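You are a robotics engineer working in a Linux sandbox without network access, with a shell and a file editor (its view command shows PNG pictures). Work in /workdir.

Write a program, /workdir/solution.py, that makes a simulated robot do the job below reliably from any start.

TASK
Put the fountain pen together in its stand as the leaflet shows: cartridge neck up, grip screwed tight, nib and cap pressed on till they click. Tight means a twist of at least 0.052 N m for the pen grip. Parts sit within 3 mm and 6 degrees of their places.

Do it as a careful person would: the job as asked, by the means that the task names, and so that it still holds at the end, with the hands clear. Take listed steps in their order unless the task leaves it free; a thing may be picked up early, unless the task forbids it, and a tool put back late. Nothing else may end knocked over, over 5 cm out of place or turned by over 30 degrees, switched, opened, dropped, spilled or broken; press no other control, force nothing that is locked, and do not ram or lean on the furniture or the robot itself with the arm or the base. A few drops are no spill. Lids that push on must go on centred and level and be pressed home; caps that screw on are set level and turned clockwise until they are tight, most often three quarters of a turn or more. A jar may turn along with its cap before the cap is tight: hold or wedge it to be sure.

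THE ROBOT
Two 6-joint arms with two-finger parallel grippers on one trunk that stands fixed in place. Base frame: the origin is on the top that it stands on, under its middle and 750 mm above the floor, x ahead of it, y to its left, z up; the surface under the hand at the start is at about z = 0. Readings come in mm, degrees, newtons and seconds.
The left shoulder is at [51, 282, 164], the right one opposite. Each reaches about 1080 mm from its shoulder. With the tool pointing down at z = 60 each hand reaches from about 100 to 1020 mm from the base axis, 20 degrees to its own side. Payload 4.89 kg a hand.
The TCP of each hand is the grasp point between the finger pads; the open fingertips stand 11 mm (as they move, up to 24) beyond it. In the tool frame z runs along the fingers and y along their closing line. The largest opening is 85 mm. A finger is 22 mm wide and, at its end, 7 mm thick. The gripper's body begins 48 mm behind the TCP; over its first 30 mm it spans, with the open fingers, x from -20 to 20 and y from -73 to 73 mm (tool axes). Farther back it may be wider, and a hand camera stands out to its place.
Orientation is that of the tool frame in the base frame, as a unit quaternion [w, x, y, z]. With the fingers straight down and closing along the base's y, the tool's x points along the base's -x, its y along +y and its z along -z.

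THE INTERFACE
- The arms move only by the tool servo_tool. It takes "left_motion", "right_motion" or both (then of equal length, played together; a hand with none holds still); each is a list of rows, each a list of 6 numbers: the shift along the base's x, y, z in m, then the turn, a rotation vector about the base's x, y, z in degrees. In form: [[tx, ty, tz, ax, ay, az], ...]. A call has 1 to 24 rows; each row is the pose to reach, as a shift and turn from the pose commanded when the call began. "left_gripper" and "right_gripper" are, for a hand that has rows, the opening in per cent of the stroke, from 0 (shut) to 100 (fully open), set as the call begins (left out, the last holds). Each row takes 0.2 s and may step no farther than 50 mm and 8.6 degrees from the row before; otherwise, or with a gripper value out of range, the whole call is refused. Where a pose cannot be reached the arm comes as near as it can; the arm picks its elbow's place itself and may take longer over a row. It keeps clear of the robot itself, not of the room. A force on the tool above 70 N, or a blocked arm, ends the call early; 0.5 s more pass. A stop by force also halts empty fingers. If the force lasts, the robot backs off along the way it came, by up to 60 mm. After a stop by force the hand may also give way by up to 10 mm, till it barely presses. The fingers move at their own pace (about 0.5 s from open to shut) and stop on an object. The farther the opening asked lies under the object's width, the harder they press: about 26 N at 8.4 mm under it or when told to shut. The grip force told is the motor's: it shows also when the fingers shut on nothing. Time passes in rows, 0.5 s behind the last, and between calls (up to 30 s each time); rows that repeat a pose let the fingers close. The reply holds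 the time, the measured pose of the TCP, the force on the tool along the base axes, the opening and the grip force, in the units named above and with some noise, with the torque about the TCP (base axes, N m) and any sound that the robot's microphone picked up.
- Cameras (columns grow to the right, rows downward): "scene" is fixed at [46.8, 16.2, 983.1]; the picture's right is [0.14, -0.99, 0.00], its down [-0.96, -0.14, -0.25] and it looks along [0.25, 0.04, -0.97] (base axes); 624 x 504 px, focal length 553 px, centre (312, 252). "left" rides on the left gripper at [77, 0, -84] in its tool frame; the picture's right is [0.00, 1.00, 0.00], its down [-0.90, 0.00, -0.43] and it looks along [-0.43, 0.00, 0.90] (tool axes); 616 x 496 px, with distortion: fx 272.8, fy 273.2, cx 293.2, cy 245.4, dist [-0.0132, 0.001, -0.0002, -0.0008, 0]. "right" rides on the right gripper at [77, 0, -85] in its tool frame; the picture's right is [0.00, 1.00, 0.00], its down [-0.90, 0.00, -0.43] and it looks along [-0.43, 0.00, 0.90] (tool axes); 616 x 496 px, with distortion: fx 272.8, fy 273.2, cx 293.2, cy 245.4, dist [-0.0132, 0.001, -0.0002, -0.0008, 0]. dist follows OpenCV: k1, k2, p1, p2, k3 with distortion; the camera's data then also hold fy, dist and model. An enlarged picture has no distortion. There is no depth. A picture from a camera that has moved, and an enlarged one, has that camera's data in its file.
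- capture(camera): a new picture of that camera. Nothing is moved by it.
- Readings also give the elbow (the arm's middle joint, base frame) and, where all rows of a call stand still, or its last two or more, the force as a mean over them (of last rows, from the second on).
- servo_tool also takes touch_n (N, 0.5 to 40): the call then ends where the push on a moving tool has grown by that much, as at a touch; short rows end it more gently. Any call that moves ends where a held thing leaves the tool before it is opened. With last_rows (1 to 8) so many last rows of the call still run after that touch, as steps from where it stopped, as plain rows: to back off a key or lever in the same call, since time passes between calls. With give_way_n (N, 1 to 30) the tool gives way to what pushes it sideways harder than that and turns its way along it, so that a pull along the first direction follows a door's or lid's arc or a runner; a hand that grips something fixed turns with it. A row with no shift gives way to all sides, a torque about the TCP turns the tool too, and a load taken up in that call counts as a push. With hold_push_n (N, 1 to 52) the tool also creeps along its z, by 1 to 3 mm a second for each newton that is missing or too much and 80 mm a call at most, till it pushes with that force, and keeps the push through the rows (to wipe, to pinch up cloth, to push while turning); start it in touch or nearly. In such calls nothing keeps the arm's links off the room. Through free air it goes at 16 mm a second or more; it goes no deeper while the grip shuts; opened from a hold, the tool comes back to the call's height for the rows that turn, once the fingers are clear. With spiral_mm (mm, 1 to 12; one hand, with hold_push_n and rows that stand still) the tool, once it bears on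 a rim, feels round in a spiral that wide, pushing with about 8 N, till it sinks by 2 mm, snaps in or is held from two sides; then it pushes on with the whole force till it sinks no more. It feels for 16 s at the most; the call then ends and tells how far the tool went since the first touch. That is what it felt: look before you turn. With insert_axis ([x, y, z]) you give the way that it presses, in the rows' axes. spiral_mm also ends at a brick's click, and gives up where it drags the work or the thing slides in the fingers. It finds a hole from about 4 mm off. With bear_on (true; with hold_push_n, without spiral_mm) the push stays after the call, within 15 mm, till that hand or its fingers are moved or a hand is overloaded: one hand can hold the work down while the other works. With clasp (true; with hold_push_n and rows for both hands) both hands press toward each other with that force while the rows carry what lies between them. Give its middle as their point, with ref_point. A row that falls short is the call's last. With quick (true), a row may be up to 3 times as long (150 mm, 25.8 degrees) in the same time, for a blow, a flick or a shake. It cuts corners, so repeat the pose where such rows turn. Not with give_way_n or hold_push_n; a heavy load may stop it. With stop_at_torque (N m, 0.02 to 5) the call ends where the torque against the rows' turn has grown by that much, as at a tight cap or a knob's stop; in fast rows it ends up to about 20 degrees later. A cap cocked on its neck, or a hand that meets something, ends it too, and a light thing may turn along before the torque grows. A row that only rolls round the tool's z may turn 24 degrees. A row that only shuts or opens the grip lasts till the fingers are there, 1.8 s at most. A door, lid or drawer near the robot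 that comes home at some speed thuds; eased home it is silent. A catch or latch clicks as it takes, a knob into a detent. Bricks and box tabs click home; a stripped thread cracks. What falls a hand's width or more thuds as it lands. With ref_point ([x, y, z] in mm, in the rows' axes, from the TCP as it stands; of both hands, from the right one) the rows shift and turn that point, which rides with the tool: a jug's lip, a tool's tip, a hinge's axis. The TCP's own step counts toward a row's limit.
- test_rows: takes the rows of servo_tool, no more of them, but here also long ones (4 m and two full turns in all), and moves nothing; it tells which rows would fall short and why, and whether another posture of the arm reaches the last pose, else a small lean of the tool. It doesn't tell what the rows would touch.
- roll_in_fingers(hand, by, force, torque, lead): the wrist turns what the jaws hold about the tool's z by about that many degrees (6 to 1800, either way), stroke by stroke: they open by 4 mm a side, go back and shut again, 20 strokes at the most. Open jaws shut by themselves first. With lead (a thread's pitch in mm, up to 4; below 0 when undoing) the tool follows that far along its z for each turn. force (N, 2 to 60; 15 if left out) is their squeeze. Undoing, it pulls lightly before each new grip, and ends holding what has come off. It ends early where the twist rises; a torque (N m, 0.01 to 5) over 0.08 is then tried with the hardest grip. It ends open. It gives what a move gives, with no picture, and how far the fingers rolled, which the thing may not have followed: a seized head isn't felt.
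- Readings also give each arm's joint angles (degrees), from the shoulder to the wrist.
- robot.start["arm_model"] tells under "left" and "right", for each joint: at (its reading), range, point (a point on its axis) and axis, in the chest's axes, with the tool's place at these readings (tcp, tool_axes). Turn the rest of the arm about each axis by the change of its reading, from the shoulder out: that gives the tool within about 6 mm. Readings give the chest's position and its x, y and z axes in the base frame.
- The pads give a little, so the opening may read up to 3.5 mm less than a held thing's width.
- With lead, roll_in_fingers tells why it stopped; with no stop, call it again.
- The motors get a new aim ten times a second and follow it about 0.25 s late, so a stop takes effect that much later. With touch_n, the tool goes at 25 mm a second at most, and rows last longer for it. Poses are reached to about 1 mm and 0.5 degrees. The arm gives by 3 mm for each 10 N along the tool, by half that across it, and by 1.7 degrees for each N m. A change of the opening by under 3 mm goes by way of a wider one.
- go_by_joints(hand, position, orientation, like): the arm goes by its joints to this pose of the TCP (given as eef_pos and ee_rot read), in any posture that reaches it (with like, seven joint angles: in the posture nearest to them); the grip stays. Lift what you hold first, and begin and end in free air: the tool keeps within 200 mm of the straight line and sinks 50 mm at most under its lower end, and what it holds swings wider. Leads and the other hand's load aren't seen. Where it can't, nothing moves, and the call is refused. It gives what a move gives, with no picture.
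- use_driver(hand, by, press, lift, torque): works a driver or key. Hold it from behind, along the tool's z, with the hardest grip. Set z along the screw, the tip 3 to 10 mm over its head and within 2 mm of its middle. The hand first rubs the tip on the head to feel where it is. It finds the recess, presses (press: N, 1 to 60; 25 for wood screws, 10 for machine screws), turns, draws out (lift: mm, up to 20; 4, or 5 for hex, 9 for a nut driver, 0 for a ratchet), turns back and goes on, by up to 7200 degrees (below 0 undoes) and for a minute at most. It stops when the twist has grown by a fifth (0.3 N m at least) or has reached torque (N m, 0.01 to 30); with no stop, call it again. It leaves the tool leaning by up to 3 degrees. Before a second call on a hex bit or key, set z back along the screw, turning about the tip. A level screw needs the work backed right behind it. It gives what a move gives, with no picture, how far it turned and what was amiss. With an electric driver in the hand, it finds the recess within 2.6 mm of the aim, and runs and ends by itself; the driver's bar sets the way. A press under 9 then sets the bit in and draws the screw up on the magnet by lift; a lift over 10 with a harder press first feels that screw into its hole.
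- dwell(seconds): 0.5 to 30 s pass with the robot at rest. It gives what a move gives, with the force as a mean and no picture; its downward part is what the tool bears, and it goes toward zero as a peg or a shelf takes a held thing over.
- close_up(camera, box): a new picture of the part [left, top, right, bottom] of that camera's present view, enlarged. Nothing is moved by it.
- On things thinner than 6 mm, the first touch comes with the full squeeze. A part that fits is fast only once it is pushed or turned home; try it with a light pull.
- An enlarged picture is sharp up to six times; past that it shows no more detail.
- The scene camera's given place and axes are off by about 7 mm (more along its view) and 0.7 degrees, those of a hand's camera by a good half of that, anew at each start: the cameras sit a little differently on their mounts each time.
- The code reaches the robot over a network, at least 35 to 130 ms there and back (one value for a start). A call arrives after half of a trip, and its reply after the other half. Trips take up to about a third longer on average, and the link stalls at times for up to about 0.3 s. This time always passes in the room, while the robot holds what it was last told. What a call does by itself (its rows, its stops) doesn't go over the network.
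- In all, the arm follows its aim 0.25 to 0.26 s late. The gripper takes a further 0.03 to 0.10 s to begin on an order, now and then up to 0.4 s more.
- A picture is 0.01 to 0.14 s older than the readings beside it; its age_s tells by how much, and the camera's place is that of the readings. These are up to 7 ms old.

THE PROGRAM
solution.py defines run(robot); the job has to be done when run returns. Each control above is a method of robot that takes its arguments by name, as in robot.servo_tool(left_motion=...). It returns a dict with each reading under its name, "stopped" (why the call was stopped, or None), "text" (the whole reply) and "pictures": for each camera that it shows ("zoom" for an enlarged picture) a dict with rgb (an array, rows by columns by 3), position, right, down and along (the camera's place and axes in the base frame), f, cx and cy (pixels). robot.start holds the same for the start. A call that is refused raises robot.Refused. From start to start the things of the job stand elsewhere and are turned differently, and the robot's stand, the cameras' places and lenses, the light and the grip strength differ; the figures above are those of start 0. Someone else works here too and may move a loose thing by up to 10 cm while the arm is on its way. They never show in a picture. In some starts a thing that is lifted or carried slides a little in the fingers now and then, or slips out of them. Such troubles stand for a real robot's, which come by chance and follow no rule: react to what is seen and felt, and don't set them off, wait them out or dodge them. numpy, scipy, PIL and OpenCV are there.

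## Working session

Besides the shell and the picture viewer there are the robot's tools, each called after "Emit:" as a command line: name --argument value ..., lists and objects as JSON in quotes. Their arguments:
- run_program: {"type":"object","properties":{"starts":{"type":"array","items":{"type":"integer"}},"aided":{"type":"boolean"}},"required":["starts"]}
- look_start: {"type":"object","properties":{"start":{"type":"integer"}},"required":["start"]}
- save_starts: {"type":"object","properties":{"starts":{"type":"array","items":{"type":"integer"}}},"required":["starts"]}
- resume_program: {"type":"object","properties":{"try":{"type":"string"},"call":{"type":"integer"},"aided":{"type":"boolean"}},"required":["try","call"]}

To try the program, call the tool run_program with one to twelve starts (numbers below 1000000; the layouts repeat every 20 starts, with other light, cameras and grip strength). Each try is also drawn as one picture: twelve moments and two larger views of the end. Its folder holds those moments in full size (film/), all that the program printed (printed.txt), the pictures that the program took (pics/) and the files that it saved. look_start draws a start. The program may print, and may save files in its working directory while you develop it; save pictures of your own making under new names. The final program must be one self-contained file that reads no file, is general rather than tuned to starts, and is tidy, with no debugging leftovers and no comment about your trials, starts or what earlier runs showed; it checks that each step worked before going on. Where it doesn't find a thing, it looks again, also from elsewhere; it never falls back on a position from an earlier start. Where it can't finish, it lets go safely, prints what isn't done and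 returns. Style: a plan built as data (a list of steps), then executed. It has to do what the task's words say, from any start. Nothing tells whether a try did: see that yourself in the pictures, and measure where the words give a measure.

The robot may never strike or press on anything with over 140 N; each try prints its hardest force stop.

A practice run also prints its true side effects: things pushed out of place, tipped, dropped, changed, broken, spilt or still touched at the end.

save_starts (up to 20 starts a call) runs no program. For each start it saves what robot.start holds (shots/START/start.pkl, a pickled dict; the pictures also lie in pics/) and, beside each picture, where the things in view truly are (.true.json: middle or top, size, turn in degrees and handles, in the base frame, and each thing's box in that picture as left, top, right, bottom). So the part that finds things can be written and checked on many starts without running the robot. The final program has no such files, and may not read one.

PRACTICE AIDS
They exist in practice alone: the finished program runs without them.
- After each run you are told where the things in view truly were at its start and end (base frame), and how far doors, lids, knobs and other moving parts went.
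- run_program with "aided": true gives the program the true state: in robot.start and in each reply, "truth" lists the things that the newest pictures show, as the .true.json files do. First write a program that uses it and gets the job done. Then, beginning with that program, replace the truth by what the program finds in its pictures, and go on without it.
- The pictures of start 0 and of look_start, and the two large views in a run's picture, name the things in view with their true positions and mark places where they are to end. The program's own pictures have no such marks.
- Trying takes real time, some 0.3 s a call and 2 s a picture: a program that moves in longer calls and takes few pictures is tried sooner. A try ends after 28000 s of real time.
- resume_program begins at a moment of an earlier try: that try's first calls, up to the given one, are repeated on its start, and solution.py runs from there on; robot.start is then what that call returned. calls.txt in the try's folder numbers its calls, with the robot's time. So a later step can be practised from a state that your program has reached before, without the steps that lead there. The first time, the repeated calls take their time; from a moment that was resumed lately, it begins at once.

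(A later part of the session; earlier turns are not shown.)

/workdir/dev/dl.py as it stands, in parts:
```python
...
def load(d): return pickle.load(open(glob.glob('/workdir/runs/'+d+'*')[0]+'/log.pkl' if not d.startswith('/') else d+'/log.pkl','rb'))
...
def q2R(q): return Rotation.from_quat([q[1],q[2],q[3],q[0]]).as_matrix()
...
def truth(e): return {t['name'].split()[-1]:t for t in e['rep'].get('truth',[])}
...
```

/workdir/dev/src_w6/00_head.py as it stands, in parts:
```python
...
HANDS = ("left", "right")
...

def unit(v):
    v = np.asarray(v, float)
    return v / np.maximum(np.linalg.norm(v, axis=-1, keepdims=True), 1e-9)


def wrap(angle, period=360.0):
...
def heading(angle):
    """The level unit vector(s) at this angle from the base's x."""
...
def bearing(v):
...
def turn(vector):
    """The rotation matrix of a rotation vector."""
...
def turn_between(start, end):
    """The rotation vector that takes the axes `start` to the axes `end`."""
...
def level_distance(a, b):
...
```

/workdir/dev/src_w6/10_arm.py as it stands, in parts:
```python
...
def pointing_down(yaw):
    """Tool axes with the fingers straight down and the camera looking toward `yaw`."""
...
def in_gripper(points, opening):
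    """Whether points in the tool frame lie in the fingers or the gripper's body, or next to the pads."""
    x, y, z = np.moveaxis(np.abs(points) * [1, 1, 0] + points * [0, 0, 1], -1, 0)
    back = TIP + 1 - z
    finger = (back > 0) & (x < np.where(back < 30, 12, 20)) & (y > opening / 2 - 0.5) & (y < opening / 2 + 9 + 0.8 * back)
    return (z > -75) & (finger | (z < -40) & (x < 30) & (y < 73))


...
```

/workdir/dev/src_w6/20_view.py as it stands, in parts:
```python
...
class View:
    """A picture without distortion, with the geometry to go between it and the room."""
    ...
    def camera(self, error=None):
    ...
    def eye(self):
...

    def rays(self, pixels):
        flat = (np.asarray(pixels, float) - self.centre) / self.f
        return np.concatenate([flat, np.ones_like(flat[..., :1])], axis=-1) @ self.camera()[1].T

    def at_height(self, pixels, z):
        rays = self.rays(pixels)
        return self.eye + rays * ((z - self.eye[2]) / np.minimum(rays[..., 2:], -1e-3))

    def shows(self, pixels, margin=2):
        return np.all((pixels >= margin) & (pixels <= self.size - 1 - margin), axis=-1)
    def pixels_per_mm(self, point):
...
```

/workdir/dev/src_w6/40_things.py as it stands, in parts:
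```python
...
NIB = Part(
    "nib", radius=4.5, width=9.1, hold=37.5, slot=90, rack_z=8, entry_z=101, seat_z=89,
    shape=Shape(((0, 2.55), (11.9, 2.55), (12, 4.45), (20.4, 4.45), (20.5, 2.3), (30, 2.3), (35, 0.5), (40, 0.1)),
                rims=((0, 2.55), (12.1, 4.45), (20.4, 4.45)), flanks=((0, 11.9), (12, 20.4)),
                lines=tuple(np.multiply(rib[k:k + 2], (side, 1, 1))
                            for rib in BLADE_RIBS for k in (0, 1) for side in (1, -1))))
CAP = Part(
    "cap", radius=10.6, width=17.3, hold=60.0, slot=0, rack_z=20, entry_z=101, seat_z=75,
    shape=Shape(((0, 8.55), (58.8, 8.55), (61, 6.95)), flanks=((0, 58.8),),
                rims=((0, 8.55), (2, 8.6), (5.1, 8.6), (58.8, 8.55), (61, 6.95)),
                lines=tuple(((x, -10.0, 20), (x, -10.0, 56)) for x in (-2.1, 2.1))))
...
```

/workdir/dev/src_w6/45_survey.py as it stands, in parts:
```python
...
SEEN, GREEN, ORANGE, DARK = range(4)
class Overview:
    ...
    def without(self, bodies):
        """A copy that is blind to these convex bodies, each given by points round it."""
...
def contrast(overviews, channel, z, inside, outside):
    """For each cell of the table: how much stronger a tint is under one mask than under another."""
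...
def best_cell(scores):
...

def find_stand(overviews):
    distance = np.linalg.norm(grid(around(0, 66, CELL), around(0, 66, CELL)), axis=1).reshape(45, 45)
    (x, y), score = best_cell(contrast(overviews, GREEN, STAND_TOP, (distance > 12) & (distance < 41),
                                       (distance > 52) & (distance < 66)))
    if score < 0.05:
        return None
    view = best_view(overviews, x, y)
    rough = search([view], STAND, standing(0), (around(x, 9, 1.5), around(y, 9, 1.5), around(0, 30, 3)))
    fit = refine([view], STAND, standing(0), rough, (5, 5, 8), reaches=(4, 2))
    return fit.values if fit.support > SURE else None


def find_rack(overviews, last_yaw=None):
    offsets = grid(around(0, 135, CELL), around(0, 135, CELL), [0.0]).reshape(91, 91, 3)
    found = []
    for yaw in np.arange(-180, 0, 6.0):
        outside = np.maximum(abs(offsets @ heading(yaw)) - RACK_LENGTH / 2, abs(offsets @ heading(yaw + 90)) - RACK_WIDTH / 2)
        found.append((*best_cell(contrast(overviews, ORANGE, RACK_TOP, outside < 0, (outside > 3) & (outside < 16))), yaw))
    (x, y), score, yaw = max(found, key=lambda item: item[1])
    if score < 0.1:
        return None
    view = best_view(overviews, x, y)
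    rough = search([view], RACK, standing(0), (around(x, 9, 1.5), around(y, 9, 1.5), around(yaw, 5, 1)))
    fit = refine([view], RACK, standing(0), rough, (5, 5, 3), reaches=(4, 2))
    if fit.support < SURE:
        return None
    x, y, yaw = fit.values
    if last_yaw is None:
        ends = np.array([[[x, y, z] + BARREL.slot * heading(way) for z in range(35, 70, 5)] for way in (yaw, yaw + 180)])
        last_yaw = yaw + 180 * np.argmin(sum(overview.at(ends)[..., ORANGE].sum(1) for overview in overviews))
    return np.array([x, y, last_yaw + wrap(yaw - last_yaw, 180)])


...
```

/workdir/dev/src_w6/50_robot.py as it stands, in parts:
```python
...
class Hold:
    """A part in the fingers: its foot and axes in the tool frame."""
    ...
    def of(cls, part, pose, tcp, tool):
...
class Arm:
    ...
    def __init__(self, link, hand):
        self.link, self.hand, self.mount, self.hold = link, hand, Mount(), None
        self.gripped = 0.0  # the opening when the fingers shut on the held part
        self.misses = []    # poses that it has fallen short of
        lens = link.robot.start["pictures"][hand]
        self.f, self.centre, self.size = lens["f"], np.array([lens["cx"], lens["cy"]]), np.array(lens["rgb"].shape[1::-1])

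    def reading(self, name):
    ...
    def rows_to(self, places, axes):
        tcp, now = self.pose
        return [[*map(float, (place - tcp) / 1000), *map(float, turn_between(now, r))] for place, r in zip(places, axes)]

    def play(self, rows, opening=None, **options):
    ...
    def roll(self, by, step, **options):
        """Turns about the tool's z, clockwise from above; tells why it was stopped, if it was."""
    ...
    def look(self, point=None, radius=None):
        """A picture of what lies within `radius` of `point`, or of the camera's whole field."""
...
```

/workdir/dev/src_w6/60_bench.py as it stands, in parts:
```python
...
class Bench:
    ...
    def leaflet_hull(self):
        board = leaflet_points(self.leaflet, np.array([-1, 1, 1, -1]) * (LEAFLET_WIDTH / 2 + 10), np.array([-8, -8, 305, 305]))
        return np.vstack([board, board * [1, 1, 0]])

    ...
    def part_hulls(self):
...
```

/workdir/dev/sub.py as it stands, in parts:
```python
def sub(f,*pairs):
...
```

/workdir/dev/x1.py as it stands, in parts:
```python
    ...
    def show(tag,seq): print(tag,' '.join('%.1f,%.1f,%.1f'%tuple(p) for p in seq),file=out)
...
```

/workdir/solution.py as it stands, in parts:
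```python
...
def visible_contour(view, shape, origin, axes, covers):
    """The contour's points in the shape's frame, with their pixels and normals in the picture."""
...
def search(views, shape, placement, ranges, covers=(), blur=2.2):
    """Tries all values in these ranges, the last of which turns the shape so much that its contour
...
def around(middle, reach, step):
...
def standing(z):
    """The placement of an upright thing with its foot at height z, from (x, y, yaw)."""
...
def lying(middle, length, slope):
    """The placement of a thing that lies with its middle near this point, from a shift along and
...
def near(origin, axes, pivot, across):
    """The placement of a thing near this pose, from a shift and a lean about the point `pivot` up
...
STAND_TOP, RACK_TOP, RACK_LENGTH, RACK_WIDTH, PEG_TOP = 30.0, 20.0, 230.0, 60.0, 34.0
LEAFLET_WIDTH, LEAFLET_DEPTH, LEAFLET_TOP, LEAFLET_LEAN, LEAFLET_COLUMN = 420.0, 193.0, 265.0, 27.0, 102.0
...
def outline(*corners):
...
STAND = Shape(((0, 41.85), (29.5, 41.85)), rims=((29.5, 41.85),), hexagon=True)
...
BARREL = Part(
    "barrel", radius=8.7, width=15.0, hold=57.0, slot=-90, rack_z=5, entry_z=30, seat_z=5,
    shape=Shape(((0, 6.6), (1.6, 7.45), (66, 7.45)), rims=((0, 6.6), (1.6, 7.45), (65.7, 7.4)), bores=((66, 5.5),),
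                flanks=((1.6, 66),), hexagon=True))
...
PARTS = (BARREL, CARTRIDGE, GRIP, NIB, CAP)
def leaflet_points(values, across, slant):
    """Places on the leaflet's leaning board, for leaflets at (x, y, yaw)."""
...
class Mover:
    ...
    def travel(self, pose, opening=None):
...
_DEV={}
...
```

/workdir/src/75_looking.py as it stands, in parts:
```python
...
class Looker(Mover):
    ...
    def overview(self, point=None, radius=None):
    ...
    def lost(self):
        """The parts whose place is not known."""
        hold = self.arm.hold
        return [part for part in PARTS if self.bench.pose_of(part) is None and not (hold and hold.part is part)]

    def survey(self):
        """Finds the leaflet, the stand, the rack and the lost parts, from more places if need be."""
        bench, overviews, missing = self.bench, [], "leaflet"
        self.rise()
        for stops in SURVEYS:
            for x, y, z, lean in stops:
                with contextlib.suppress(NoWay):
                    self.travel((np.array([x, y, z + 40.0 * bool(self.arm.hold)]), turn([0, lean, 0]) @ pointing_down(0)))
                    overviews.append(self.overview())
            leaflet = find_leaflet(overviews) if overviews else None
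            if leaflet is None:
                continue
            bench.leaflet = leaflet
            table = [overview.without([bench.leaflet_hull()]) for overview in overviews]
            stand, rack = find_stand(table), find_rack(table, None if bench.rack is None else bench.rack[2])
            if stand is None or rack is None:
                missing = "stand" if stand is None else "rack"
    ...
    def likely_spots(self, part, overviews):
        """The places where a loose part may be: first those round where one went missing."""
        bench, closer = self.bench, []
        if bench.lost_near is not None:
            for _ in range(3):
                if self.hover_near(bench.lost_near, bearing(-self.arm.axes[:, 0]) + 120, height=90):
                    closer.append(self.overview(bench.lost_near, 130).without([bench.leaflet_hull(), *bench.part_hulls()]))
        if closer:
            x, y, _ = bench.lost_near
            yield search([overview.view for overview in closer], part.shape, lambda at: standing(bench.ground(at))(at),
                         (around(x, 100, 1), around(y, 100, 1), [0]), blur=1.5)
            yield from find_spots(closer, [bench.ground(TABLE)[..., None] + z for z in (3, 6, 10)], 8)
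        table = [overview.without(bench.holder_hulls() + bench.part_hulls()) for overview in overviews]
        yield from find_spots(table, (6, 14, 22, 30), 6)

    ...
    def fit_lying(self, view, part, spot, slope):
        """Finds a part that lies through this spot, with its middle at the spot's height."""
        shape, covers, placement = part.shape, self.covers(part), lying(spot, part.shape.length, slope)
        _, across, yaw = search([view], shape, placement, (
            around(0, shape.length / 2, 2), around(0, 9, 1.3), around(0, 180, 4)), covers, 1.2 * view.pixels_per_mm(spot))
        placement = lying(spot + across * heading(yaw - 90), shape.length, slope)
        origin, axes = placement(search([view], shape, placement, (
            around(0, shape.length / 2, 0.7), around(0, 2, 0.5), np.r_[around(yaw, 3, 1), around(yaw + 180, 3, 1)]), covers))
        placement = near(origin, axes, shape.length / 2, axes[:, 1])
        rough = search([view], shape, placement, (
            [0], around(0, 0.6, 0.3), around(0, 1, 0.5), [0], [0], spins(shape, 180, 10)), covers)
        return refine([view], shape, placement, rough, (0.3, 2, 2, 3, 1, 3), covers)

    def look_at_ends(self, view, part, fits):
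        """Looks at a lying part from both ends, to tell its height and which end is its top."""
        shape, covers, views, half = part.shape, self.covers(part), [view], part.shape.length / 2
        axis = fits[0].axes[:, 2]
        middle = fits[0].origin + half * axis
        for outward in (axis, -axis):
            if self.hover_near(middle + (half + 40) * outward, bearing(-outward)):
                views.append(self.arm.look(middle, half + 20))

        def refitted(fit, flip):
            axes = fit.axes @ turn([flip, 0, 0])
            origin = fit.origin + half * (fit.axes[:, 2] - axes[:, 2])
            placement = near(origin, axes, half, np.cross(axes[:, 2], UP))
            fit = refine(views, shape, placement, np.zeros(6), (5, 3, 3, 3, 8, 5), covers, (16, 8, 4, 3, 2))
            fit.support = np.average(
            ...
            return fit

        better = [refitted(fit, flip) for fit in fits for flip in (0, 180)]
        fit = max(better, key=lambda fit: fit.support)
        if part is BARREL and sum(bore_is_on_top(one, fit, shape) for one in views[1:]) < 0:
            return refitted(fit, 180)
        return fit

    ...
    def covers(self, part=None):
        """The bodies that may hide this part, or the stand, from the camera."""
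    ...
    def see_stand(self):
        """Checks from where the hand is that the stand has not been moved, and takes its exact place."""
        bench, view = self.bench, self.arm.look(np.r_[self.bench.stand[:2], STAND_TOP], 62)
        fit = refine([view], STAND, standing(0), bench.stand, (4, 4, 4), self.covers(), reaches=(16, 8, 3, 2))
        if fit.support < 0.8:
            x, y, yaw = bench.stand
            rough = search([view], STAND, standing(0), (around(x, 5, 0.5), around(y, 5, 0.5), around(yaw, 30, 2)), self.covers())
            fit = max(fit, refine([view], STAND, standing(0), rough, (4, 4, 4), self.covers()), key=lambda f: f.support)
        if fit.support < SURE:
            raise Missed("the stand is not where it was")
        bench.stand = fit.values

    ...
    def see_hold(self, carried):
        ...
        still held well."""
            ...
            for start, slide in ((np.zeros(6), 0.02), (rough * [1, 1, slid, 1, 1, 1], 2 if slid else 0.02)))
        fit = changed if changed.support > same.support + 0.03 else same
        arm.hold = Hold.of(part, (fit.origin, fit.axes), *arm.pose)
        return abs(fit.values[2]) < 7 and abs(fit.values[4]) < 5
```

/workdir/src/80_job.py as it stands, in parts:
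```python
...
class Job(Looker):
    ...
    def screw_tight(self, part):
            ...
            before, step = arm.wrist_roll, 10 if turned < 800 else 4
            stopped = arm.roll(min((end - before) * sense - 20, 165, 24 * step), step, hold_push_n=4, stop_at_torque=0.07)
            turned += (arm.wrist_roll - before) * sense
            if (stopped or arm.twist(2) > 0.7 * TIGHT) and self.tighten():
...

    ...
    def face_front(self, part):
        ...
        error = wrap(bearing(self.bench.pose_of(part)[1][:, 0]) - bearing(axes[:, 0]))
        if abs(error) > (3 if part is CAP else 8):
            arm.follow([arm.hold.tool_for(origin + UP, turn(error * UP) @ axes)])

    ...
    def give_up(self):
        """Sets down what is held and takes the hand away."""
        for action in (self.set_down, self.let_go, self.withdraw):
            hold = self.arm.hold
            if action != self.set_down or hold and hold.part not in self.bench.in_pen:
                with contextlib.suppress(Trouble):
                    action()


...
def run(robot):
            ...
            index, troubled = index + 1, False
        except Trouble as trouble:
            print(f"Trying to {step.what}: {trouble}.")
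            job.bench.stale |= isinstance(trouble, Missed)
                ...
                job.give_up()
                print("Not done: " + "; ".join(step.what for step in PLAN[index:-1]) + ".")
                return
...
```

```bash
cd /workdir; python3 - <<'EOF'
exec(open('/workdir/dev/sub.py').read())
sub('src/10_arm.py',
('''    finger = (back > 0) & (x < np.where(back < 30, 12, 20)) & (y > opening / 2 - 0.5) & (y < opening / 2 + 9 + 0.8 * back)
''','''    outward = y - opening / 2
    finger = (back > 0) & (x < np.where(back < 30, 12, 20)) & (outward > -0.5) & (outward < 9 + 0.8 * back)
'''))
sub('src/20_view.py',
('''    def rays(self, pixels):
        flat = (np.asarray(pixels, float) - self.centre) / self.f
        return np.concatenate([flat, np.ones_like(flat[..., :1])], axis=-1) @ self.camera()[1].T

    def at_height(self, pixels, z):
        rays = self.rays(pixels)
        return self.eye + rays * ((z - self.eye[2]) / np.minimum(rays[..., 2:], -1e-3))

''',''))
sub('src/45_survey.py',
('''        outside = np.maximum(abs(offsets @ heading(yaw)) - RACK_LENGTH / 2, abs(offsets @ heading(yaw + 90)) - RACK_WIDTH / 2)
        found.append((*best_cell(contrast(overviews, ORANGE, RACK_TOP, outside < 0, (outside > 3) & (outside < 16))), yaw))
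''','''        outside = np.maximum(abs(offsets @ heading(yaw)) - RACK_LENGTH / 2,
                             abs(offsets @ heading(yaw + 90)) - RACK_WIDTH / 2)
        scores = contrast(overviews, ORANGE, RACK_TOP, outside < 0, (outside > 3) & (outside < 16))
        found.append((*best_cell(scores), yaw))
'''),
('''        ends = np.array([[[x, y, z] + BARREL.slot * heading(way) for z in range(35, 70, 5)] for way in (yaw, yaw + 180)])
''','''        ends = np.array([[[x, y, z] + BARREL.slot * heading(way) for z in range(35, 70, 5)]
                         for way in (yaw, yaw + 180)])
'''),
('''def find_stand(overviews):
''','''def find_stand(overviews):
    """The stand's (x, y, yaw), from its green top and its outline."""
'''),
('''def find_rack(overviews, last_yaw=None):
''','''def find_rack(overviews, last_yaw=None):
    """The rack's (x, y, yaw), from its wooden top and its outline.  The first time, the barrel that
    hides the wood at one end tells which way round it stands."""
'''))
sub('src/50_robot.py',
('''        self.f, self.centre, self.size = lens["f"], np.array([lens["cx"], lens["cy"]]), np.array(lens["rgb"].shape[1::-1])
''','''        self.f, self.centre = lens["f"], np.array([lens["cx"], lens["cy"]])
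        self.size = np.array(lens["rgb"].shape[1::-1])
'''),
('''        return [[*map(float, (place - tcp) / 1000), *map(float, turn_between(now, r))] for place, r in zip(places, axes)]
''','''        return [[*map(float, (place - tcp) / 1000), *map(float, turn_between(now, then))]
                for place, then in zip(places, axes)]
'''))
sub('src/60_bench.py',
('''        board = leaflet_points(self.leaflet, np.array([-1, 1, 1, -1]) * (LEAFLET_WIDTH / 2 + 10), np.array([-8, -8, 305, 305]))
''','''        across = np.array([-1, 1, 1, -1]) * (LEAFLET_WIDTH / 2 + 10)
        board = leaflet_points(self.leaflet, across, np.array([-8, -8, 305, 305]))
'''))
sub('src/75_looking.py',
('''                    self.travel((np.array([x, y, z + 40.0 * bool(self.arm.hold)]), turn([0, lean, 0]) @ pointing_down(0)))
''','''                    tcp = np.array([x, y, z + 40.0 * bool(self.arm.hold)])
                    self.travel((tcp, turn([0, lean, 0]) @ pointing_down(0)))
'''),
('''                    closer.append(self.overview(bench.lost_near, 130).without([bench.leaflet_hull(), *bench.part_hulls()]))
''','''                    overview = self.overview(bench.lost_near, 130)
                    closer.append(overview.without([bench.leaflet_hull(), *bench.part_hulls()]))
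'''),
('''        shape, covers, placement = part.shape, self.covers(part), lying(spot, part.shape.length, slope)
        _, across, yaw = search([view], shape, placement, (
            around(0, shape.length / 2, 2), around(0, 9, 1.3), around(0, 180, 4)), covers, 1.2 * view.pixels_per_mm(spot))
        placement = lying(spot + across * heading(yaw - 90), shape.length, slope)
        origin, axes = placement(search([view], shape, placement, (
            around(0, shape.length / 2, 0.7), around(0, 2, 0.5), np.r_[around(yaw, 3, 1), around(yaw + 180, 3, 1)]), covers))
        placement = near(origin, axes, shape.length / 2, axes[:, 1])
''','''        shape, covers, half = part.shape, self.covers(part), part.shape.length / 2
        _, across, yaw = search([view], shape, lying(spot, shape.length, slope), (
            around(0, half, 2), around(0, 9, 1.3), around(0, 180, 4)), covers, 1.2 * view.pixels_per_mm(spot))
        placement = lying(spot + across * heading(yaw - 90), shape.length, slope)
        origin, axes = placement(search([view], shape, placement, (
            around(0, half, 0.7), around(0, 2, 0.5), np.r_[around(yaw, 3, 1), around(yaw + 180, 3, 1)]), covers))
        placement = near(origin, axes, half, axes[:, 1])
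'''),
('''        bench, view = self.bench, self.arm.look(np.r_[self.bench.stand[:2], STAND_TOP], 62)
        fit = refine([view], STAND, standing(0), bench.stand, (4, 4, 4), self.covers(), reaches=(16, 8, 3, 2))
        if fit.support < 0.8:
            x, y, yaw = bench.stand
            rough = search([view], STAND, standing(0), (around(x, 5, 0.5), around(y, 5, 0.5), around(yaw, 30, 2)), self.covers())
            fit = max(fit, refine([view], STAND, standing(0), rough, (4, 4, 4), self.covers()), key=lambda f: f.support)
''','''        bench, covers, (x, y, yaw) = self.bench, self.covers(), self.bench.stand
        view = self.arm.look(np.array([x, y, STAND_TOP]), 62)
        fit = refine([view], STAND, standing(0), bench.stand, (4, 4, 4), covers, reaches=(16, 8, 3, 2))
        if fit.support < 0.8:
            rough = search([view], STAND, standing(0), (
                around(x, 5, 0.5), around(y, 5, 0.5), around(yaw, 30, 2)), covers)
            fit = max(fit, refine([view], STAND, standing(0), rough, (4, 4, 4), covers), key=lambda fit: fit.support)
'''),
('''        better = [refitted(fit, flip) for fit in fits for flip in (0, 180)]
        fit = max(better, key=lambda fit: fit.support)
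''','''        fit = max((refitted(fit, flip) for fit in fits for flip in (0, 180)), key=lambda fit: fit.support)
'''))
sub('src/80_job.py',
('''            stopped = arm.roll(min((end - before) * sense - 20, 165, 24 * step), step, hold_push_n=4, stop_at_torque=0.07)
''','''            by = min((end - before) * sense - 20, 165, 24 * step)
            stopped = arm.roll(by, step, hold_push_n=4, stop_at_torque=0.07)
'''),
('''        for action in (self.set_down, self.let_go, self.withdraw):
            hold = self.arm.hold
            if action != self.set_down or hold and hold.part not in self.bench.in_pen:
                with contextlib.suppress(Trouble):
                    action()
''','''        hold = self.arm.hold
        carrying = hold is not None and hold.part not in self.bench.in_pen
        for action in [self.rise, self.set_down] * carrying + [self.let_go, self.withdraw]:
            with contextlib.suppress(*FAILURES):
                action()
'''),
('''        except Trouble as trouble:
''','''        except FAILURES as trouble:
'''),
('PLAN[index:-1]','PLAN[index:]'))
sub('src/00_head.py',
('''def unit(v):
''','''FAILURES = (Trouble, ValueError)    # the latter comes from a fit that has no solution


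def unit(v):
'''))
EOF
cat > dev/wrap.py <<'EOF'

# ---- development wrapper (not part of the final program)
import pickle as _pk, time as _time, traceback as _tb, builtins as _b
_LOG=[]; _DEV={}
class _Rec:
    def __init__(s,r): s._r=r; s.start=r.start; s.Refused=r.Refused; s.last=dict(r.start); s.n=0
    def __getattr__(s,name):
        def f(**kw):
            rep=getattr(s._r,name)(**kw); s.n+=1
            s.last.update({k:v for k,v in rep.items() if k!='pictures'})
            fr=[x.name for x in _tb.extract_stack()[:-1] if (x.filename.endswith('solution.py') or x.filename=='<string>') and x.name!='_logged']
            e=dict(n=s.n,call=name,kw=kw,stack=fr,note='',rep={k:v for k,v in rep.items() if k!='pictures'},
                   pose={h:(s.last[h+'_eef_pos'],s.last[h+'_ee_rot'],s.last[h+'_gripper_width']) for h in HANDS},t=s.last['time_s'])
            if rep.get('pictures'):
                pic=dict(list(rep['pictures'].values())[0]); pic['png']=cv2.imencode('.png',pic.pop('rgb'))[1].tobytes(); e['pic']=pic
                if 'job' in _DEV and kw.get('camera') in HANDS:
                    m=_DEV['job'].arms[kw['camera']].mount; e['mount']=(m.error.copy(),m.offset.copy())
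            _LOG.append(e); return rep
        return f
_run=run
def run(robot):
    r=_Rec(robot); _DEV['robot']=r
    try: _run(r)
    finally: _pk.dump(_LOG,open('log.pkl','wb'))
def _dbg(*a):
    r=_DEV.get('robot'); open('dbg.txt','a').write(f"#{r.n} t{r.last['time_s']:.0f} "+' '.join(str(x) for x in a)+'\n')
def print(*a):
    _b.print(*a); _dbg('TROUBLE' if str(a[0]).startswith('Trying') else 'SAID',*a)
    import sys
    if isinstance(sys.exc_info()[1],ValueError): _b.print(_tb.format_exc())
def _log(cls,name,show):
    f=getattr(cls,name)
    def _logged(s,*a,**k):
        out=f(s,*a,**k); t=show(s,out,*a,**k)
        if t is not None: _dbg(name,*t)
        return out
    setattr(cls,name,_logged)
_F=lambda f:(np.round(f.origin,1).tolist(),np.round(f.axes[:,2],2).tolist(),round(float(f.support),2))
_log(Job,'__init__',lambda s,o,*a:_DEV.update(job=s))
_log(Looker,'fit_standing',lambda s,o,v,p,*a:(p.name,*_F(o)))
_log(Looker,'fit_lying',lambda s,o,v,p,*a:(p.name,*_F(o)))
_log(Looker,'look_at_ends',lambda s,o,v,p,*a:(p.name,*_F(o)))
_log(Looker,'height_in_pen',lambda s,o,p:(p.name,o and round(float(o),1)))
_log(Looker,'see_hold',lambda s,o,carried:(s.arm.hold.part.name,carried,o,np.round(s.arm.hold.foot,1).tolist(),np.round(s.arm.hold.axes[:,2],2).tolist()))
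_log(Job,'choose_grasp',lambda s,o,p,*a,**k:(p.name,o[0],o[1].width,np.round(o[1].axes[:,2],2).tolist()) if k.get('makeshift') else None)
_log(Arm,'twist',lambda s,o,n:(round(o,3),) if n==3 else None)
_vi=View.__init__
def _vinit(s,*a,**k): _vi(s,*a,**k); s.entry=_LOG[-1]
View.__init__=_vinit
_refine=refine
def refine(views,shape,placement,start,spread,covers=(),*a,**k):
    f=_refine(views,shape,placement,start,spread,covers,*a,**k)
    name=next((p.name for p in PARTS if p.shape is shape),'stand' if shape is STAND else 'rack')
    for v in views:
        v.entry.setdefault('fits',[]).append(dict(name=name,origin=f.origin,axes=f.axes,support=f.support,px=visible_contour(v,shape,f.origin,f.axes,covers)[1].astype(np.float32)))
        v.entry['mount']=(v.mount.error.copy(),v.mount.offset.copy())
    return f
EOF
sed -i 's/^    taps=.*/    taps={}; [taps.__setitem__(k,taps.get(k,0)+1) for k in [next((t for t in ("feel_in",) if t in e["stack"]),None) for e in L if len(e["kw"].get("left_motion",e["kw"].get("right_motion",[])))==2 and e["stack"][-4:-2]==["feel_in","play"]] if k]/' dev/rep.py
awk 'length>120{print FILENAME":"FNR": "$0}' src/*.py; grep -n "rays\|at_height" src/*.py; dev/build.sh final; grep -n -B3 -A3 "^# -----" solution.py | grep -c '^[0-9]*-$'; python3 - <<'EOF'
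exec(open('/workdir/dev/dl.py').read())
LAY=pickle.load(open('/tmp/lay.pkl','rb')); print({n:[T[k]['tilt'] for k in('barrel','cartridge','grip','nib','cap') if k in T] for n,T in LAY.items()})
EOF
dev/build.sh dev
```

```text
1868 solution.py
29
{13: [0, 0, 0, 0, 0], 15: [0, 0, 0, 0, 0], 16: [0, 0, 0, 0, 0], 17: [0, 0, 0, 0, 0], 18: [0, 0, 0, 0, 0], 3: [0, 0, 0, 0, 0], 10: [0, 0, 0, 0, 0], 11: [0, 0, 0, 0, 0], 12: [0, 0, 0, 0, 0], 4: [0, 0, 0, 0, 0], 8: [0, 0, 0, 0, 0], 9: [0, 0, 0, 0, 0], 14: [0, 0, 0, 0, 0], 19: [0, 0, 0, 0, 0], 0: [0, 0, 0, 0, 0], 1: [0, 0, 0, 0, 0], 2: [0, 0, 0, 0, 0], 5: [0, 0, 0, 0, 0], 6: [0, 0, 0, 0, 0], 7: [0, 0, 0, 0, 0]}
1925 solution.py
```

Emit:
run_program --starts '[44,46,47,48,49,50,51,52,53,54,55,56]' --aided true

```text
start 44: the program ran to its end; ended at 479 s after 288 calls; force stops 0; side effects: none; picture: runs/031_start44/film.png
truly, at the start (base frame, mm): pen stand middle [275.0, 204.0, 15.0], turned -28.0 degrees; pen barrel middle [240.0, -45.0, 38.0], turned -101.0 degrees; ink cartridge middle [214.0, -178.0, 41.0], turned -101.0 degrees; pen nib middle [205.0, -222.0, 28.0], turned -101.0 degrees; pen cap middle [221.0, -134.0, 51.0], turned -101.0 degrees; fountain pen leaflet middle [509.0, 163.0, 133.0], turned -91.0 degrees
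truly, at the end (base frame, mm): pen stand middle [276.0, 204.0, 15.0], turned -28.0 degrees; pen barrel middle [276.0, 204.0, 38.0], turned -149.0 degrees; pen grip middle [276.0, 204.0, 83.0], turned 55.0 degrees; pen cap middle [275.0, 204.0, 106.0], turned -89.0 degrees; fountain pen leaflet middle [509.0, 163.0, 133.0], turned -91.0 degrees
The pen is put together.

start 46: the program ran to its end; ended at 491 s after 301 calls; force stops 0; side effects: none; picture: runs/031_start46/film.png
truly, at the start (base frame, mm): pen stand middle [89.0, 203.0, 15.0], turned 26.0 degrees; pen barrel middle [131.0, 10.0, 38.0], turned -86.0 degrees; pen grip middle [214.0, -69.0, 19.0], turned 67.0 degrees; pen cap middle [136.0, -80.0, 51.0], turned -86.0 degrees; fountain pen leaflet middle [366.0, 268.0, 133.0], turned -91.0 degrees; pen parts rack middle [137.0, -80.0, 17.0], turned -86.0 degrees
truly, at the end (base frame, mm): pen stand middle [89.0, 204.0, 15.0], turned 25.0 degrees; pen barrel middle [89.0, 203.0, 38.0], turned 145.0 degrees; pen grip middle [89.0, 203.0, 83.0], turned 111.0 degrees; pen cap middle [88.0, 203.0, 106.0], turned -37.0 degrees
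Trying to stand the barrel in the stand: the barrel has slid far in the fingers.
The pen is put together.

start 47: the program ran to its end; ended at 559 s after 360 calls; force stops 0; side effects: none; picture: runs/031_start47/film.png
truly, at the start (base frame, mm): pen stand middle [163.0, 172.0, 15.0], turned -6.0 degrees; pen barrel middle [183.0, 13.0, 38.0], turned -94.0 degrees; ink cartridge middle [173.0, -121.0, 41.0], turned -94.0 degrees; pen grip middle [231.0, -246.0, 19.0], turned -58.0 degrees; pen nib middle [169.0, -166.0, 28.0], turned -94.0 degrees; pen cap middle [176.0, -76.0, 51.0], turned -94.0 degrees; fountain pen leaflet middle [422.0, 247.0, 133.0], turned -99.0 degrees; pen parts rack middle [176.0, -76.0, 17.0], turned -94.0 degrees
truly, at the end (base frame, mm): pen stand middle [163.0, 172.0, 15.0], turned -7.0 degrees; pen barrel middle [163.0, 173.0, 38.0], turned -67.0 degrees; pen grip middle [163.0, 173.0, 83.0], turned -41.0 degrees; pen cap middle [162.0, 173.0, 106.0], turned -127.0 degrees; fountain pen leaflet middle [422.0, 247.0, 133.0], turned -99.0 degrees
The pen is put together.

start 48: the program ran to its end; ended at 431 s after 261 calls; force stops 0; side effects: none; picture: runs/031_start48/film.png
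truly, at the start (base frame, mm): pen stand middle [76.0, 219.0, 15.0], turned -81.0 degrees; pen barrel middle [131.0, 114.0, 38.0], turned -90.0 degrees; ink cartridge middle [131.0, -21.0, 41.0], turned -90.0 degrees; pen grip middle [215.0, 86.0, 19.0], turned 110.0 degrees; pen cap middle [130.0, 24.0, 51.0], turned -90.0 degrees; fountain pen leaflet middle [377.0, 320.0, 133.0], turned -96.0 degrees
truly, at the end (base frame, mm): pen stand middle [77.0, 220.0, 15.0], turned -82.0 degrees; pen barrel middle [77.0, 220.0, 38.0], turned -82.0 degrees; pen grip middle [77.0, 220.0, 83.0], turned 120.0 degrees; pen cap middle [77.0, 219.0, 106.0], turned -22.0 degrees
The pen is put together.

start 49: the program ran to its end; ended at 452 s after 276 calls; force stops 0; side effects: none; picture: runs/031_start49/film.png
truly, at the start (base frame, mm): pen stand middle [49.0, 192.0, 15.0], turned 87.0 degrees; pen barrel middle [191.0, -1.0, 38.0], turned -99.0 degrees; ink cartridge middle [169.0, -134.0, 41.0], turned -99.0 degrees; pen grip middle [255.0, -151.0, 19.0], turned -27.0 degrees; pen cap middle [175.0, -90.0, 51.0], turned -99.0 degrees; fountain pen leaflet middle [397.0, 263.0, 133.0], turned -88.0 degrees; pen parts rack middle [176.0, -90.0, 17.0], turned -99.0 degrees
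truly, at the end (base frame, mm): pen stand middle [49.0, 193.0, 15.0], turned 86.0 degrees; pen barrel middle [49.0, 193.0, 38.0], turned -93.0 degrees; pen grip middle [49.0, 193.0, 83.0], turned 16.0 degrees; pen cap middle [48.0, 192.0, 106.0], turned -34.0 degrees
The pen is put together.

start 50: the program ran to its end; ended at 496 s after 311 calls; force stops 0; side effects: none; picture: runs/031_start50/film.png
truly, at the start (base frame, mm): pen stand middle [176.0, 194.0, 15.0], turned -153.0 degrees; pen barrel middle [237.0, -49.0, 38.0], turned -87.0 degrees; ink cartridge middle [245.0, -184.0, 41.0], turned -87.0 degrees; pen grip middle [315.0, -95.0, 19.0], turned 41.0 degrees; pen nib middle [247.0, -228.0, 28.0], turned -87.0 degrees; pen cap middle [241.0, -139.0, 51.0], turned -87.0 degrees; fountain pen leaflet middle [464.0, 227.0, 133.0], turned -84.0 degrees; pen parts rack middle [242.0, -139.0, 17.0], turned -87.0 degrees
truly, at the end (base frame, mm): pen stand middle [176.0, 195.0, 15.0], turned -154.0 degrees; pen barrel middle [176.0, 195.0, 38.0], turned -94.0 degrees; pen grip middle [176.0, 195.0, 83.0], turned 82.0 degrees; pen cap middle [175.0, 194.0, 106.0], turned -34.0 degrees
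The pen is put together.

start 51: the program ran to its end; ended at 510 s after 289 calls; force stops 0; side effects: none; picture: runs/031_start51/film.png
truly, at the start (base frame, mm): pen stand middle [108.0, 105.0, 15.0], turned 102.0 degrees; pen barrel middle [168.0, -92.0, 38.0], turned -87.0 degrees; ink cartridge middle [174.0, -227.0, 41.0], turned -87.0 degrees; pen grip middle [256.0, -298.0, 19.0], turned -48.0 degrees; pen nib middle [177.0, -272.0, 28.0], turned -87.0 degrees; pen cap middle [171.0, -182.0, 51.0], turned -87.0 degrees; fountain pen leaflet middle [459.0, 105.0, 133.0], turned -88.0 degrees; pen parts rack middle [172.0, -182.0, 17.0], turned -87.0 degrees
truly, at the end (base frame, mm): pen stand middle [108.0, 105.0, 15.0], turned 101.0 degrees; pen barrel middle [108.0, 105.0, 38.0], turned -79.0 degrees; ink cartridge middle [108.0, 105.0, 45.0], turned -81.0 degrees; pen grip middle [108.0, 105.0, 83.0], turned -38.0 degrees; pen nib middle [108.0, 105.0, 109.0], turned 163.0 degrees; pen cap middle [108.0, 105.0, 106.0], turned -139.0 degrees; fountain pen leaflet middle [459.0, 105.0, 133.0], turned -88.0 degrees
The pen is put together.

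start 52: the program ran to its end; ended at 504 s after 295 calls; force stops 0; side effects: none; picture: runs/031_start52/film.png
truly, at the start (base frame, mm): pen stand middle [172.0, 223.0, 15.0], turned 154.0 degrees; pen barrel middle [204.0, -37.0, 38.0], turned -96.0 degrees; pen grip middle [111.0, -229.0, 19.0], turned 43.0 degrees; pen cap middle [193.0, -126.0, 51.0], turned -96.0 degrees; fountain pen leaflet middle [405.0, 164.0, 133.0], turned -90.0 degrees
truly, at the end (base frame, mm): pen stand middle [172.0, 223.0, 15.0], turned 153.0 degrees; pen barrel middle [172.0, 223.0, 38.0], turned -87.0 degrees; pen grip middle [172.0, 223.0, 83.0], turned 112.0 degrees; pen cap middle [172.0, 224.0, 106.0], turned -147.0 degrees; fountain pen leaflet middle [405.0, 164.0, 133.0], turned -90.0 degrees
The pen is put together.

start 53: the program ran to its end; ended at 473 s after 288 calls; force stops 0; side effects: none; picture: runs/031_start53/film.png
truly, at the start (base frame, mm): pen stand middle [107.0, 207.0, 15.0], turned -163.0 degrees; pen barrel middle [183.0, 7.0, 38.0], turned -89.0 degrees; ink cartridge middle [186.0, -128.0, 41.0], turned -89.0 degrees; pen grip middle [73.0, -111.0, 19.0], turned -54.0 degrees; pen nib middle [187.0, -173.0, 28.0], turned -89.0 degrees; pen cap middle [184.0, -83.0, 51.0], turned -89.0 degrees; fountain pen leaflet middle [426.0, 265.0, 133.0], turned -97.0 degrees; pen parts rack middle [185.0, -83.0, 17.0], turned -89.0 degrees
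truly, at the end (base frame, mm): pen stand middle [107.0, 207.0, 15.0], turned -164.0 degrees; pen barrel middle [107.0, 207.0, 38.0], turned -104.0 degrees; pen grip middle [107.0, 207.0, 83.0], turned -20.0 degrees; pen cap middle [106.0, 207.0, 106.0], turned -44.0 degrees
The pen is put together.

start 54: the program ran to its end; ended at 437 s after 267 calls; force stops 0; side effects: none; picture: runs/031_start54/film.png
truly, at the start (base frame, mm): pen stand middle [147.0, 272.0, 15.0], turned 170.0 degrees; pen barrel middle [171.0, 53.0, 38.0], turned -86.0 degrees; ink cartridge middle [181.0, -82.0, 41.0], turned -86.0 degrees; pen grip middle [171.0, 131.0, 19.0], turned 17.0 degrees; pen nib middle [185.0, -127.0, 28.0], turned -86.0 degrees; pen cap middle [177.0, -37.0, 51.0], turned -86.0 degrees; fountain pen leaflet middle [416.0, 280.0, 133.0], turned -90.0 degrees; pen parts rack middle [178.0, -37.0, 17.0], turned -86.0 degrees
truly, at the end (base frame, mm): pen stand middle [147.0, 273.0, 15.0], turned 169.0 degrees; pen barrel middle [147.0, 273.0, 38.0], turned -71.0 degrees; pen grip middle [147.0, 273.0, 83.0], turned 26.0 degrees; pen cap middle [147.0, 272.0, 106.0], turned -11.0 degrees
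The pen is put together.

start 55: the program ran to its end; ended at 466 s after 275 calls; force stops 0; side effects: none; picture: runs/031_start55/film.png
truly, at the start (base frame, mm): pen stand middle [138.0, 122.0, 15.0], turned -68.0 degrees; pen barrel middle [118.0, 2.0, 38.0], turned -90.0 degrees; pen cap middle [118.0, -88.0, 51.0], turned -90.0 degrees; fountain pen leaflet middle [357.0, 211.0, 133.0], turned -98.0 degrees; pen parts rack middle [119.0, -88.0, 17.0], turned -90.0 degrees
truly, at the end (base frame, mm): pen stand middle [139.0, 123.0, 15.0], turned -69.0 degrees; pen barrel middle [139.0, 123.0, 38.0], turned 172.0 degrees; pen grip middle [139.0, 123.0, 83.0], turned 34.0 degrees; pen cap middle [138.0, 123.0, 106.0], turned -129.0 degrees; fountain pen leaflet middle [357.0, 211.0, 133.0], turned -98.0 degrees
The pen is put together.

start 56: the program ran to its end; ended at 500 s after 289 calls; force stops 0; side effects: none; picture: runs/031_start56/film.png
truly, at the start (base frame, mm): pen stand middle [174.0, 163.0, 15.0], turned -21.0 degrees; ink cartridge middle [153.0, -175.0, 41.0], turned -85.0 degrees; pen cap middle [148.0, -130.0, 51.0], turned -85.0 degrees; fountain pen leaflet middle [388.0, 157.0, 133.0], turned -90.0 degrees; pen parts rack middle [149.0, -130.0, 17.0], turned -85.0 degrees
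truly, at the end (base frame, mm): pen stand middle [174.0, 163.0, 15.0], turned -21.0 degrees; pen barrel middle [174.0, 163.0, 38.0], turned -21.0 degrees; pen grip middle [174.0, 163.0, 83.0], turned -136.0 degrees; pen cap middle [173.0, 164.0, 106.0], turned -142.0 degrees; fountain pen leaflet middle [388.0, 157.0, 133.0], turned -90.0 degrees
The pen is put together.
```

```bash
cd /workdir; python3 dev/rep.py 031 | cut -c1-330; cat > dev/fin.py <<'EOF'
# fin.py RUN : true end errors of each part, and the last twists
exec(open('/workdir/dev/dl.py').read())
for d in sorted(glob.glob('/workdir/runs/'+sys.argv[1]+'*'),key=lambda s:int(s.split('start')[-1])):
    T={}
    for e in load(d):
        if 'pic' in e: T.update(truth(e))
    s=T['stand']; tw=[l.split()[-1] for l in open(d+'/dbg.txt') if ' twist ' in l]
    print(d.split('start')[-1],*[f"{p.name[:4]} {level_distance(T[p.name]['centre'],s['centre']):.0f}/{T[p.name]['centre'][2]-p.seat_z-p.shape.length/2:+.1f}/{T[p.name]['tilt']}"+(f"/{wrap(T[p.name]['yaw']-s['yaw'],60):+.0f}" if p in(BARREL,NIB,CAP) else '') for p in PARTS],tw[-3:])
EOF
python3 dev/fin.py 031
```

```text
44 {'right', 'left'} taps {} weak {'grip': 0.1, 'cart': 0.65, 'nibH': 0.57}
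46 {'right'} taps {} weak {'grip': 0.1, 'barrH': 0.5, 'nibH': 0.47} #44 barrel slid [ 0.9 -0.3  6.3  1.   0.3] #269 cap slid [ -0.2  -0.1  -0.5   0.  -11.1] #282 cap slid [  0.1  -0.1  -1.7   0.  -12.8] #284 cap slid [ -0.1  -0.3  -1.2   0.  -12.8] #286 cap slid [ -0.    0.2  -1.7   0.  -12.8] #288 cap slid [  0.3  -0.2  -1.1   
47 {'right', 'left'} taps {} weak {'grip': 0.12, 'barrH': 0.63, 'nibH': 0.55}
48 {'right'} taps {} weak {'grip': 0.15, 'cart': 0.64, 'nib': 0.63, 'nibH': 0.57}
49 {'right'} taps {} weak {'grip': 0.09, 'nibH': 0.62, 'capH': 0.61} #246 cap slid [ -0.2  -0.3  -0.8  -1.  -15.9] #256 cap slid [ -0.2   0.4  -0.2  -1.  -16.7] #259 cap slid [ -0.4   0.5  -0.8  -1.  -16. ] #261 cap slid [ -0.5   0.6  -0.4  -1.  -16. ] #263 cap slid [ -0.2   0.6  -0.7  -1.  -16. ] #265 cap slid [ -0.5   0.9  -0.
50 {'right'} taps {} weak {'grip': 0.13}
51 {'right', 'left'} taps {} weak {'grip': 0.1, 'nib': 0.57, 'nibH': 0.43} #226 nib slid [  0.2  -0.4   0.3   1.  -23.6] #233 nib slid [  0.9   0.1   0.4   1.  -24.1] #235 nib slid [ -0.1   0.    0.1   1.  -24.1]
52 {'right', 'left'} taps {} weak {'grip': 0.13, 'nibH': 0.55}
53 {'right'} taps {} weak {'grip': 0.13, 'gripH': 0.46, 'nibH': 0.65} #110 grip slid [-0.2 -0.6  3.  -1.  16.2]
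54 {'right'} taps {} weak {'grip': 0.11, 'nibH': 0.28}
55 {'right', 'left'} taps {} weak {'grip': 0.1, 'nibH': 0.64}
56 {'right', 'left'} taps {} weak {'grip': 0.12, 'nibH': 0.53}
44 barr 0/+0.0/0/-1 cart 1/+0.0/0 grip 0/+0.5/0 nib 0/+0.0/0/+4 cap 1/+0.5/0/-1 ['0.084', '0.093', '0.103']
46 barr 1/+0.0/0/+0 cart 0/+0.0/0 grip 1/+0.5/0 nib 0/+0.0/0/-2 cap 1/+0.5/0/-2 ['0.063', '0.09', '0.087']
47 barr 1/+0.0/0/+0 cart 1/+0.0/0 grip 1/+0.5/0 nib 1/+0.0/0/-4 cap 1/+0.5/0/+0 ['0.083', '0.123', '0.196']
48 barr 0/+0.0/0/+0 cart 0/+0.0/0 grip 0/+0.5/0 nib 1/+0.0/0/-3 cap 1/+0.5/0/+0 ['0.087', '0.087', '0.127']
49 barr 0/+0.0/0/+1 cart 0/+0.0/0 grip 0/+0.5/0 nib 1/+0.0/0/+2 cap 1/+0.5/0/+0 ['0.103', '0.103', '0.077']
50 barr 0/+0.0/0/+0 cart 0/+0.0/0 grip 0/+0.5/0 nib 0/+0.0/0/-1 cap 1/+0.5/0/+0 ['0.09', '0.08', '0.097']
51 barr 0/+0.0/0/+0 cart 0/+0.0/0 grip 0/+0.5/0 nib 0/+0.0/0/+2 cap 0/+0.5/0/+0 ['0.087', '0.08', '0.143']
52 barr 0/+0.0/0/+0 cart 1/+0.0/0 grip 0/+0.5/0 nib 1/+0.0/0/-9 cap 1/+0.5/0/+0 ['0.1', '0.093', '0.133']
53 barr 0/+0.0/0/+0 cart 0/+0.0/0 grip 0/+0.5/0 nib 0/+0.0/0/+4 cap 1/+0.5/0/+0 ['0.087', '0.114', '0.121']
54 barr 0/+0.0/0/+0 cart 0/+0.0/0 grip 0/+0.5/0 nib 0/+0.0/0/+3 cap 1/+0.5/0/+0 ['0.097', '0.087', '0.097']
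55 barr 0/+0.0/0/+1 cart 1/+0.0/0 grip 0/+0.5/0 nib 0/+0.0/0/+3 cap 1/+0.5/0/+0 ['0.084', '0.083', '0.104']
56 barr 0/+0.0/0/+0 cart 0/+0.0/0 grip 0/+0.5/0 nib 0/+0.0/0/+8 cap 1/+0.5/0/-1 ['0.073', '0.117', '0.117']
```

```bash
cd /workdir; cat > /tmp/t3.py <<'EOF'
exec(open('/workdir/dev/dl.py').read())
for d in sorted(glob.glob('/workdir/runs/031*')+glob.glob('/workdir/runs/028*')):
    out=[]; yaw=None
    for e in load(d):
        T=truth(e) if 'pic' in e else {}
        if 'stand' in T: yaw=T['stand']['yaw']
        F=[f for f in e.get('fits',[]) if f['name']=='nib']
        if F and 'nib' in T:
            f=F[-1] if len(F)==1 or F[-1]['support']>F[0]['support']+.03 else F[0]
            k='F' if 'face_front' in e['stack'] else 'h' if 'fetch' in e['stack'] and 'see_hold' in e['stack'] else 'H' if 'see_hold' in e['stack'] else 'P' if 'height_in_pen' in e['stack'] else 's'
            R=q2R(e['pose'][e['kw']['camera']][1]); rel=wrap(T['nib']['yaw']-bearing(-R[:,0]))
            out.append(f"{k}{wrap(bearing(f['axes'][:,0])-T['nib']['yaw']):+.0f}({f['support']:.2f}"+(f",{rel:.0f})" if k in 'hP' else ')'))
            last=wrap(T['nib']['yaw']-yaw,60)
    if out: print(d[-10:],' '.join(out),'END',last)
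EOF
python3 /tmp/t3.py
```

```text
028_start1 s-1(0.77) s+4(0.80) h+5(0.72,-88) H+6(0.61) F+6(0.58) F+6(0.53) P-1(0.63,-88) END -6.0
28_start12 s-3(0.84) s+2(0.92) h+0(0.87,-86) H-1(0.68) F-3(0.68) F-4(0.70) P+1(0.75,-43) END 1.0
28_start13 s-0(0.81) s+1(0.82) h+3(0.68,-88) H-6(0.63) F+2(0.55) F+3(0.51) F-7(0.54) P-1(0.72,-89) END 7.0
28_start18 s-0(0.84) s-2(0.89) h-1(0.75,-89) H-1(0.65) F-3(0.63) F-3(0.64) F-3(0.62) P+0(0.81,-89) END 1.0
28_start19 s-0(0.83) s-1(0.94) h-3(0.76,-90) H-3(0.61) F-4(0.76) F-4(0.59) F-5(0.65) P-3(0.73,-89) END 3.0
028_start2 s+2(0.83) s-0(0.92) h+1(0.76,-92) H+2(0.67) F+3(0.63) F+3(0.67) P-1(0.69,-93) END -3.0
28_start34 s-2(0.85) s-0(0.89) h+1(0.85,-87) H-1(0.64) F-2(0.69) F-3(0.68) F-4(0.61) P-2(0.61,-87) END 1.0
028_start5 s+0(0.86) s-3(0.86) s+0(0.94) h+1(0.77,-88) H-0(0.70) F+0(0.67) F+1(0.58) F+1(0.60) P+3(0.67,-87) END 0.0
028_start6 s-1(0.86) s-1(0.88) h+4(0.75,-88) H+6(0.65) F+3(0.65) F+5(0.62) P-1(0.68,-89) END -6.0
028_start7 s+0(0.81) s-1(0.94) h+0(0.70,-91) H-4(0.70) F-1(0.68) F-3(0.63) F-3(0.64) P-2(0.78,-83) END 4.0
028_start8 s+1(0.81) s+0(0.81) h+1(0.73,-91) H+3(0.63) F+1(0.58) F-0(0.63) F-2(0.66) P-1(0.64,-91) END -3.0
31_start44 s-3(0.87) s-4(0.78) h-4(0.76,-86) H-5(0.69) F-6(0.68) F-6(0.66) F-7(0.57) P-1(0.83,-85) END 4.0
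31_start46 s+2(0.84) s+0(0.85) h+2(0.72,-94) H+3(0.70) F-0(0.61) F+1(0.55) P+2(0.73,-93) END -2.0
31_start47 s+2(0.78) s-2(0.82) h+4(0.69,-92) H+4(0.57) F+1(0.57) F+0(0.57) P+0(0.70,-92) END -4.0
31_start48 s-0(0.84) s-1(0.85) h+0(0.75,-90) H+3(0.63) F+3(0.60) F+2(0.57) F+2(0.61) P-1(0.63,-90) END -3.0
31_start49 s-2(0.85) s-1(0.94) h-0(0.75,-86) H-2(0.70) F+3(0.66) F+3(0.70) P+2(0.72,-85) END 2.0
31_start50 s-1(0.85) s+0(0.92) h+0(0.76,-88) H+0(0.72) F-2(0.72) F-3(0.73) F-2(0.78) P-2(0.76,-88) END 0.0
31_start51 s+2(0.81) s+3(0.79) h-0(0.63,-92) H+58(0.67) F+60(0.61) F+61(0.61) P+49(0.57,-116) END 2.0
31_start52 s+5(0.79) s-4(0.89) h-2(0.76,-96) H-1(0.61) F+4(0.61) F+6(0.66) F+10(0.63) P-4(0.80,-95) END -9.0
31_start53 s+5(0.80) s-5(0.90) h-3(0.76,-94) H-3(0.74) F-4(0.66) F-5(0.73) P+1(0.78,-94) END 4.0
31_start54 s+4(0.84) s+2(0.91) h-2(0.72,-94) H-3(0.63) F-2(0.62) F+2(0.67) F+2(0.62) P+1(0.68,-94) END 4.0
31_start55 s-4(0.85) s+2(0.91) h+2(0.72,-85) H-3(0.76) F-3(0.73) F-2(0.70) P-0(0.80,-85) END 3.0
31_start56 s-3(0.87) s-0(0.74) h+3(0.77,-85) H+5(0.67) F+5(0.65) F-9(0.62) P-1(0.72,-86) END 8.0
```

```bash
cd /workdir; python3 - <<'EOF'
exec(open('/workdir/dev/sub.py').read())
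sub('src/75_looking.py',
('''        fit = changed if changed.support > same.support + 0.03 else same
        arm.hold = Hold.of(part, (fit.origin, fit.axes), *arm.pose)
        return abs(fit.values[2]) < 7 and abs(fit.values[4]) < 5
''','''        values = (changed if changed.support > same.support + 0.03 else same).values
        if part is NIB and abs(values[5]) < 11:     # the fingers hide too much of it to show a small turn
            values[5] = 0
        arm.hold = Hold.of(part, placement(values), *arm.pose)
        return abs(values[2]) < 7 and abs(values[4]) < 5
'''))
sub('src/80_job.py',
("if abs(error) > (3 if part is CAP else 8):","if abs(error) > 3:"))
EOF
dev/build.sh dev
```

```text
1927 solution.py
```

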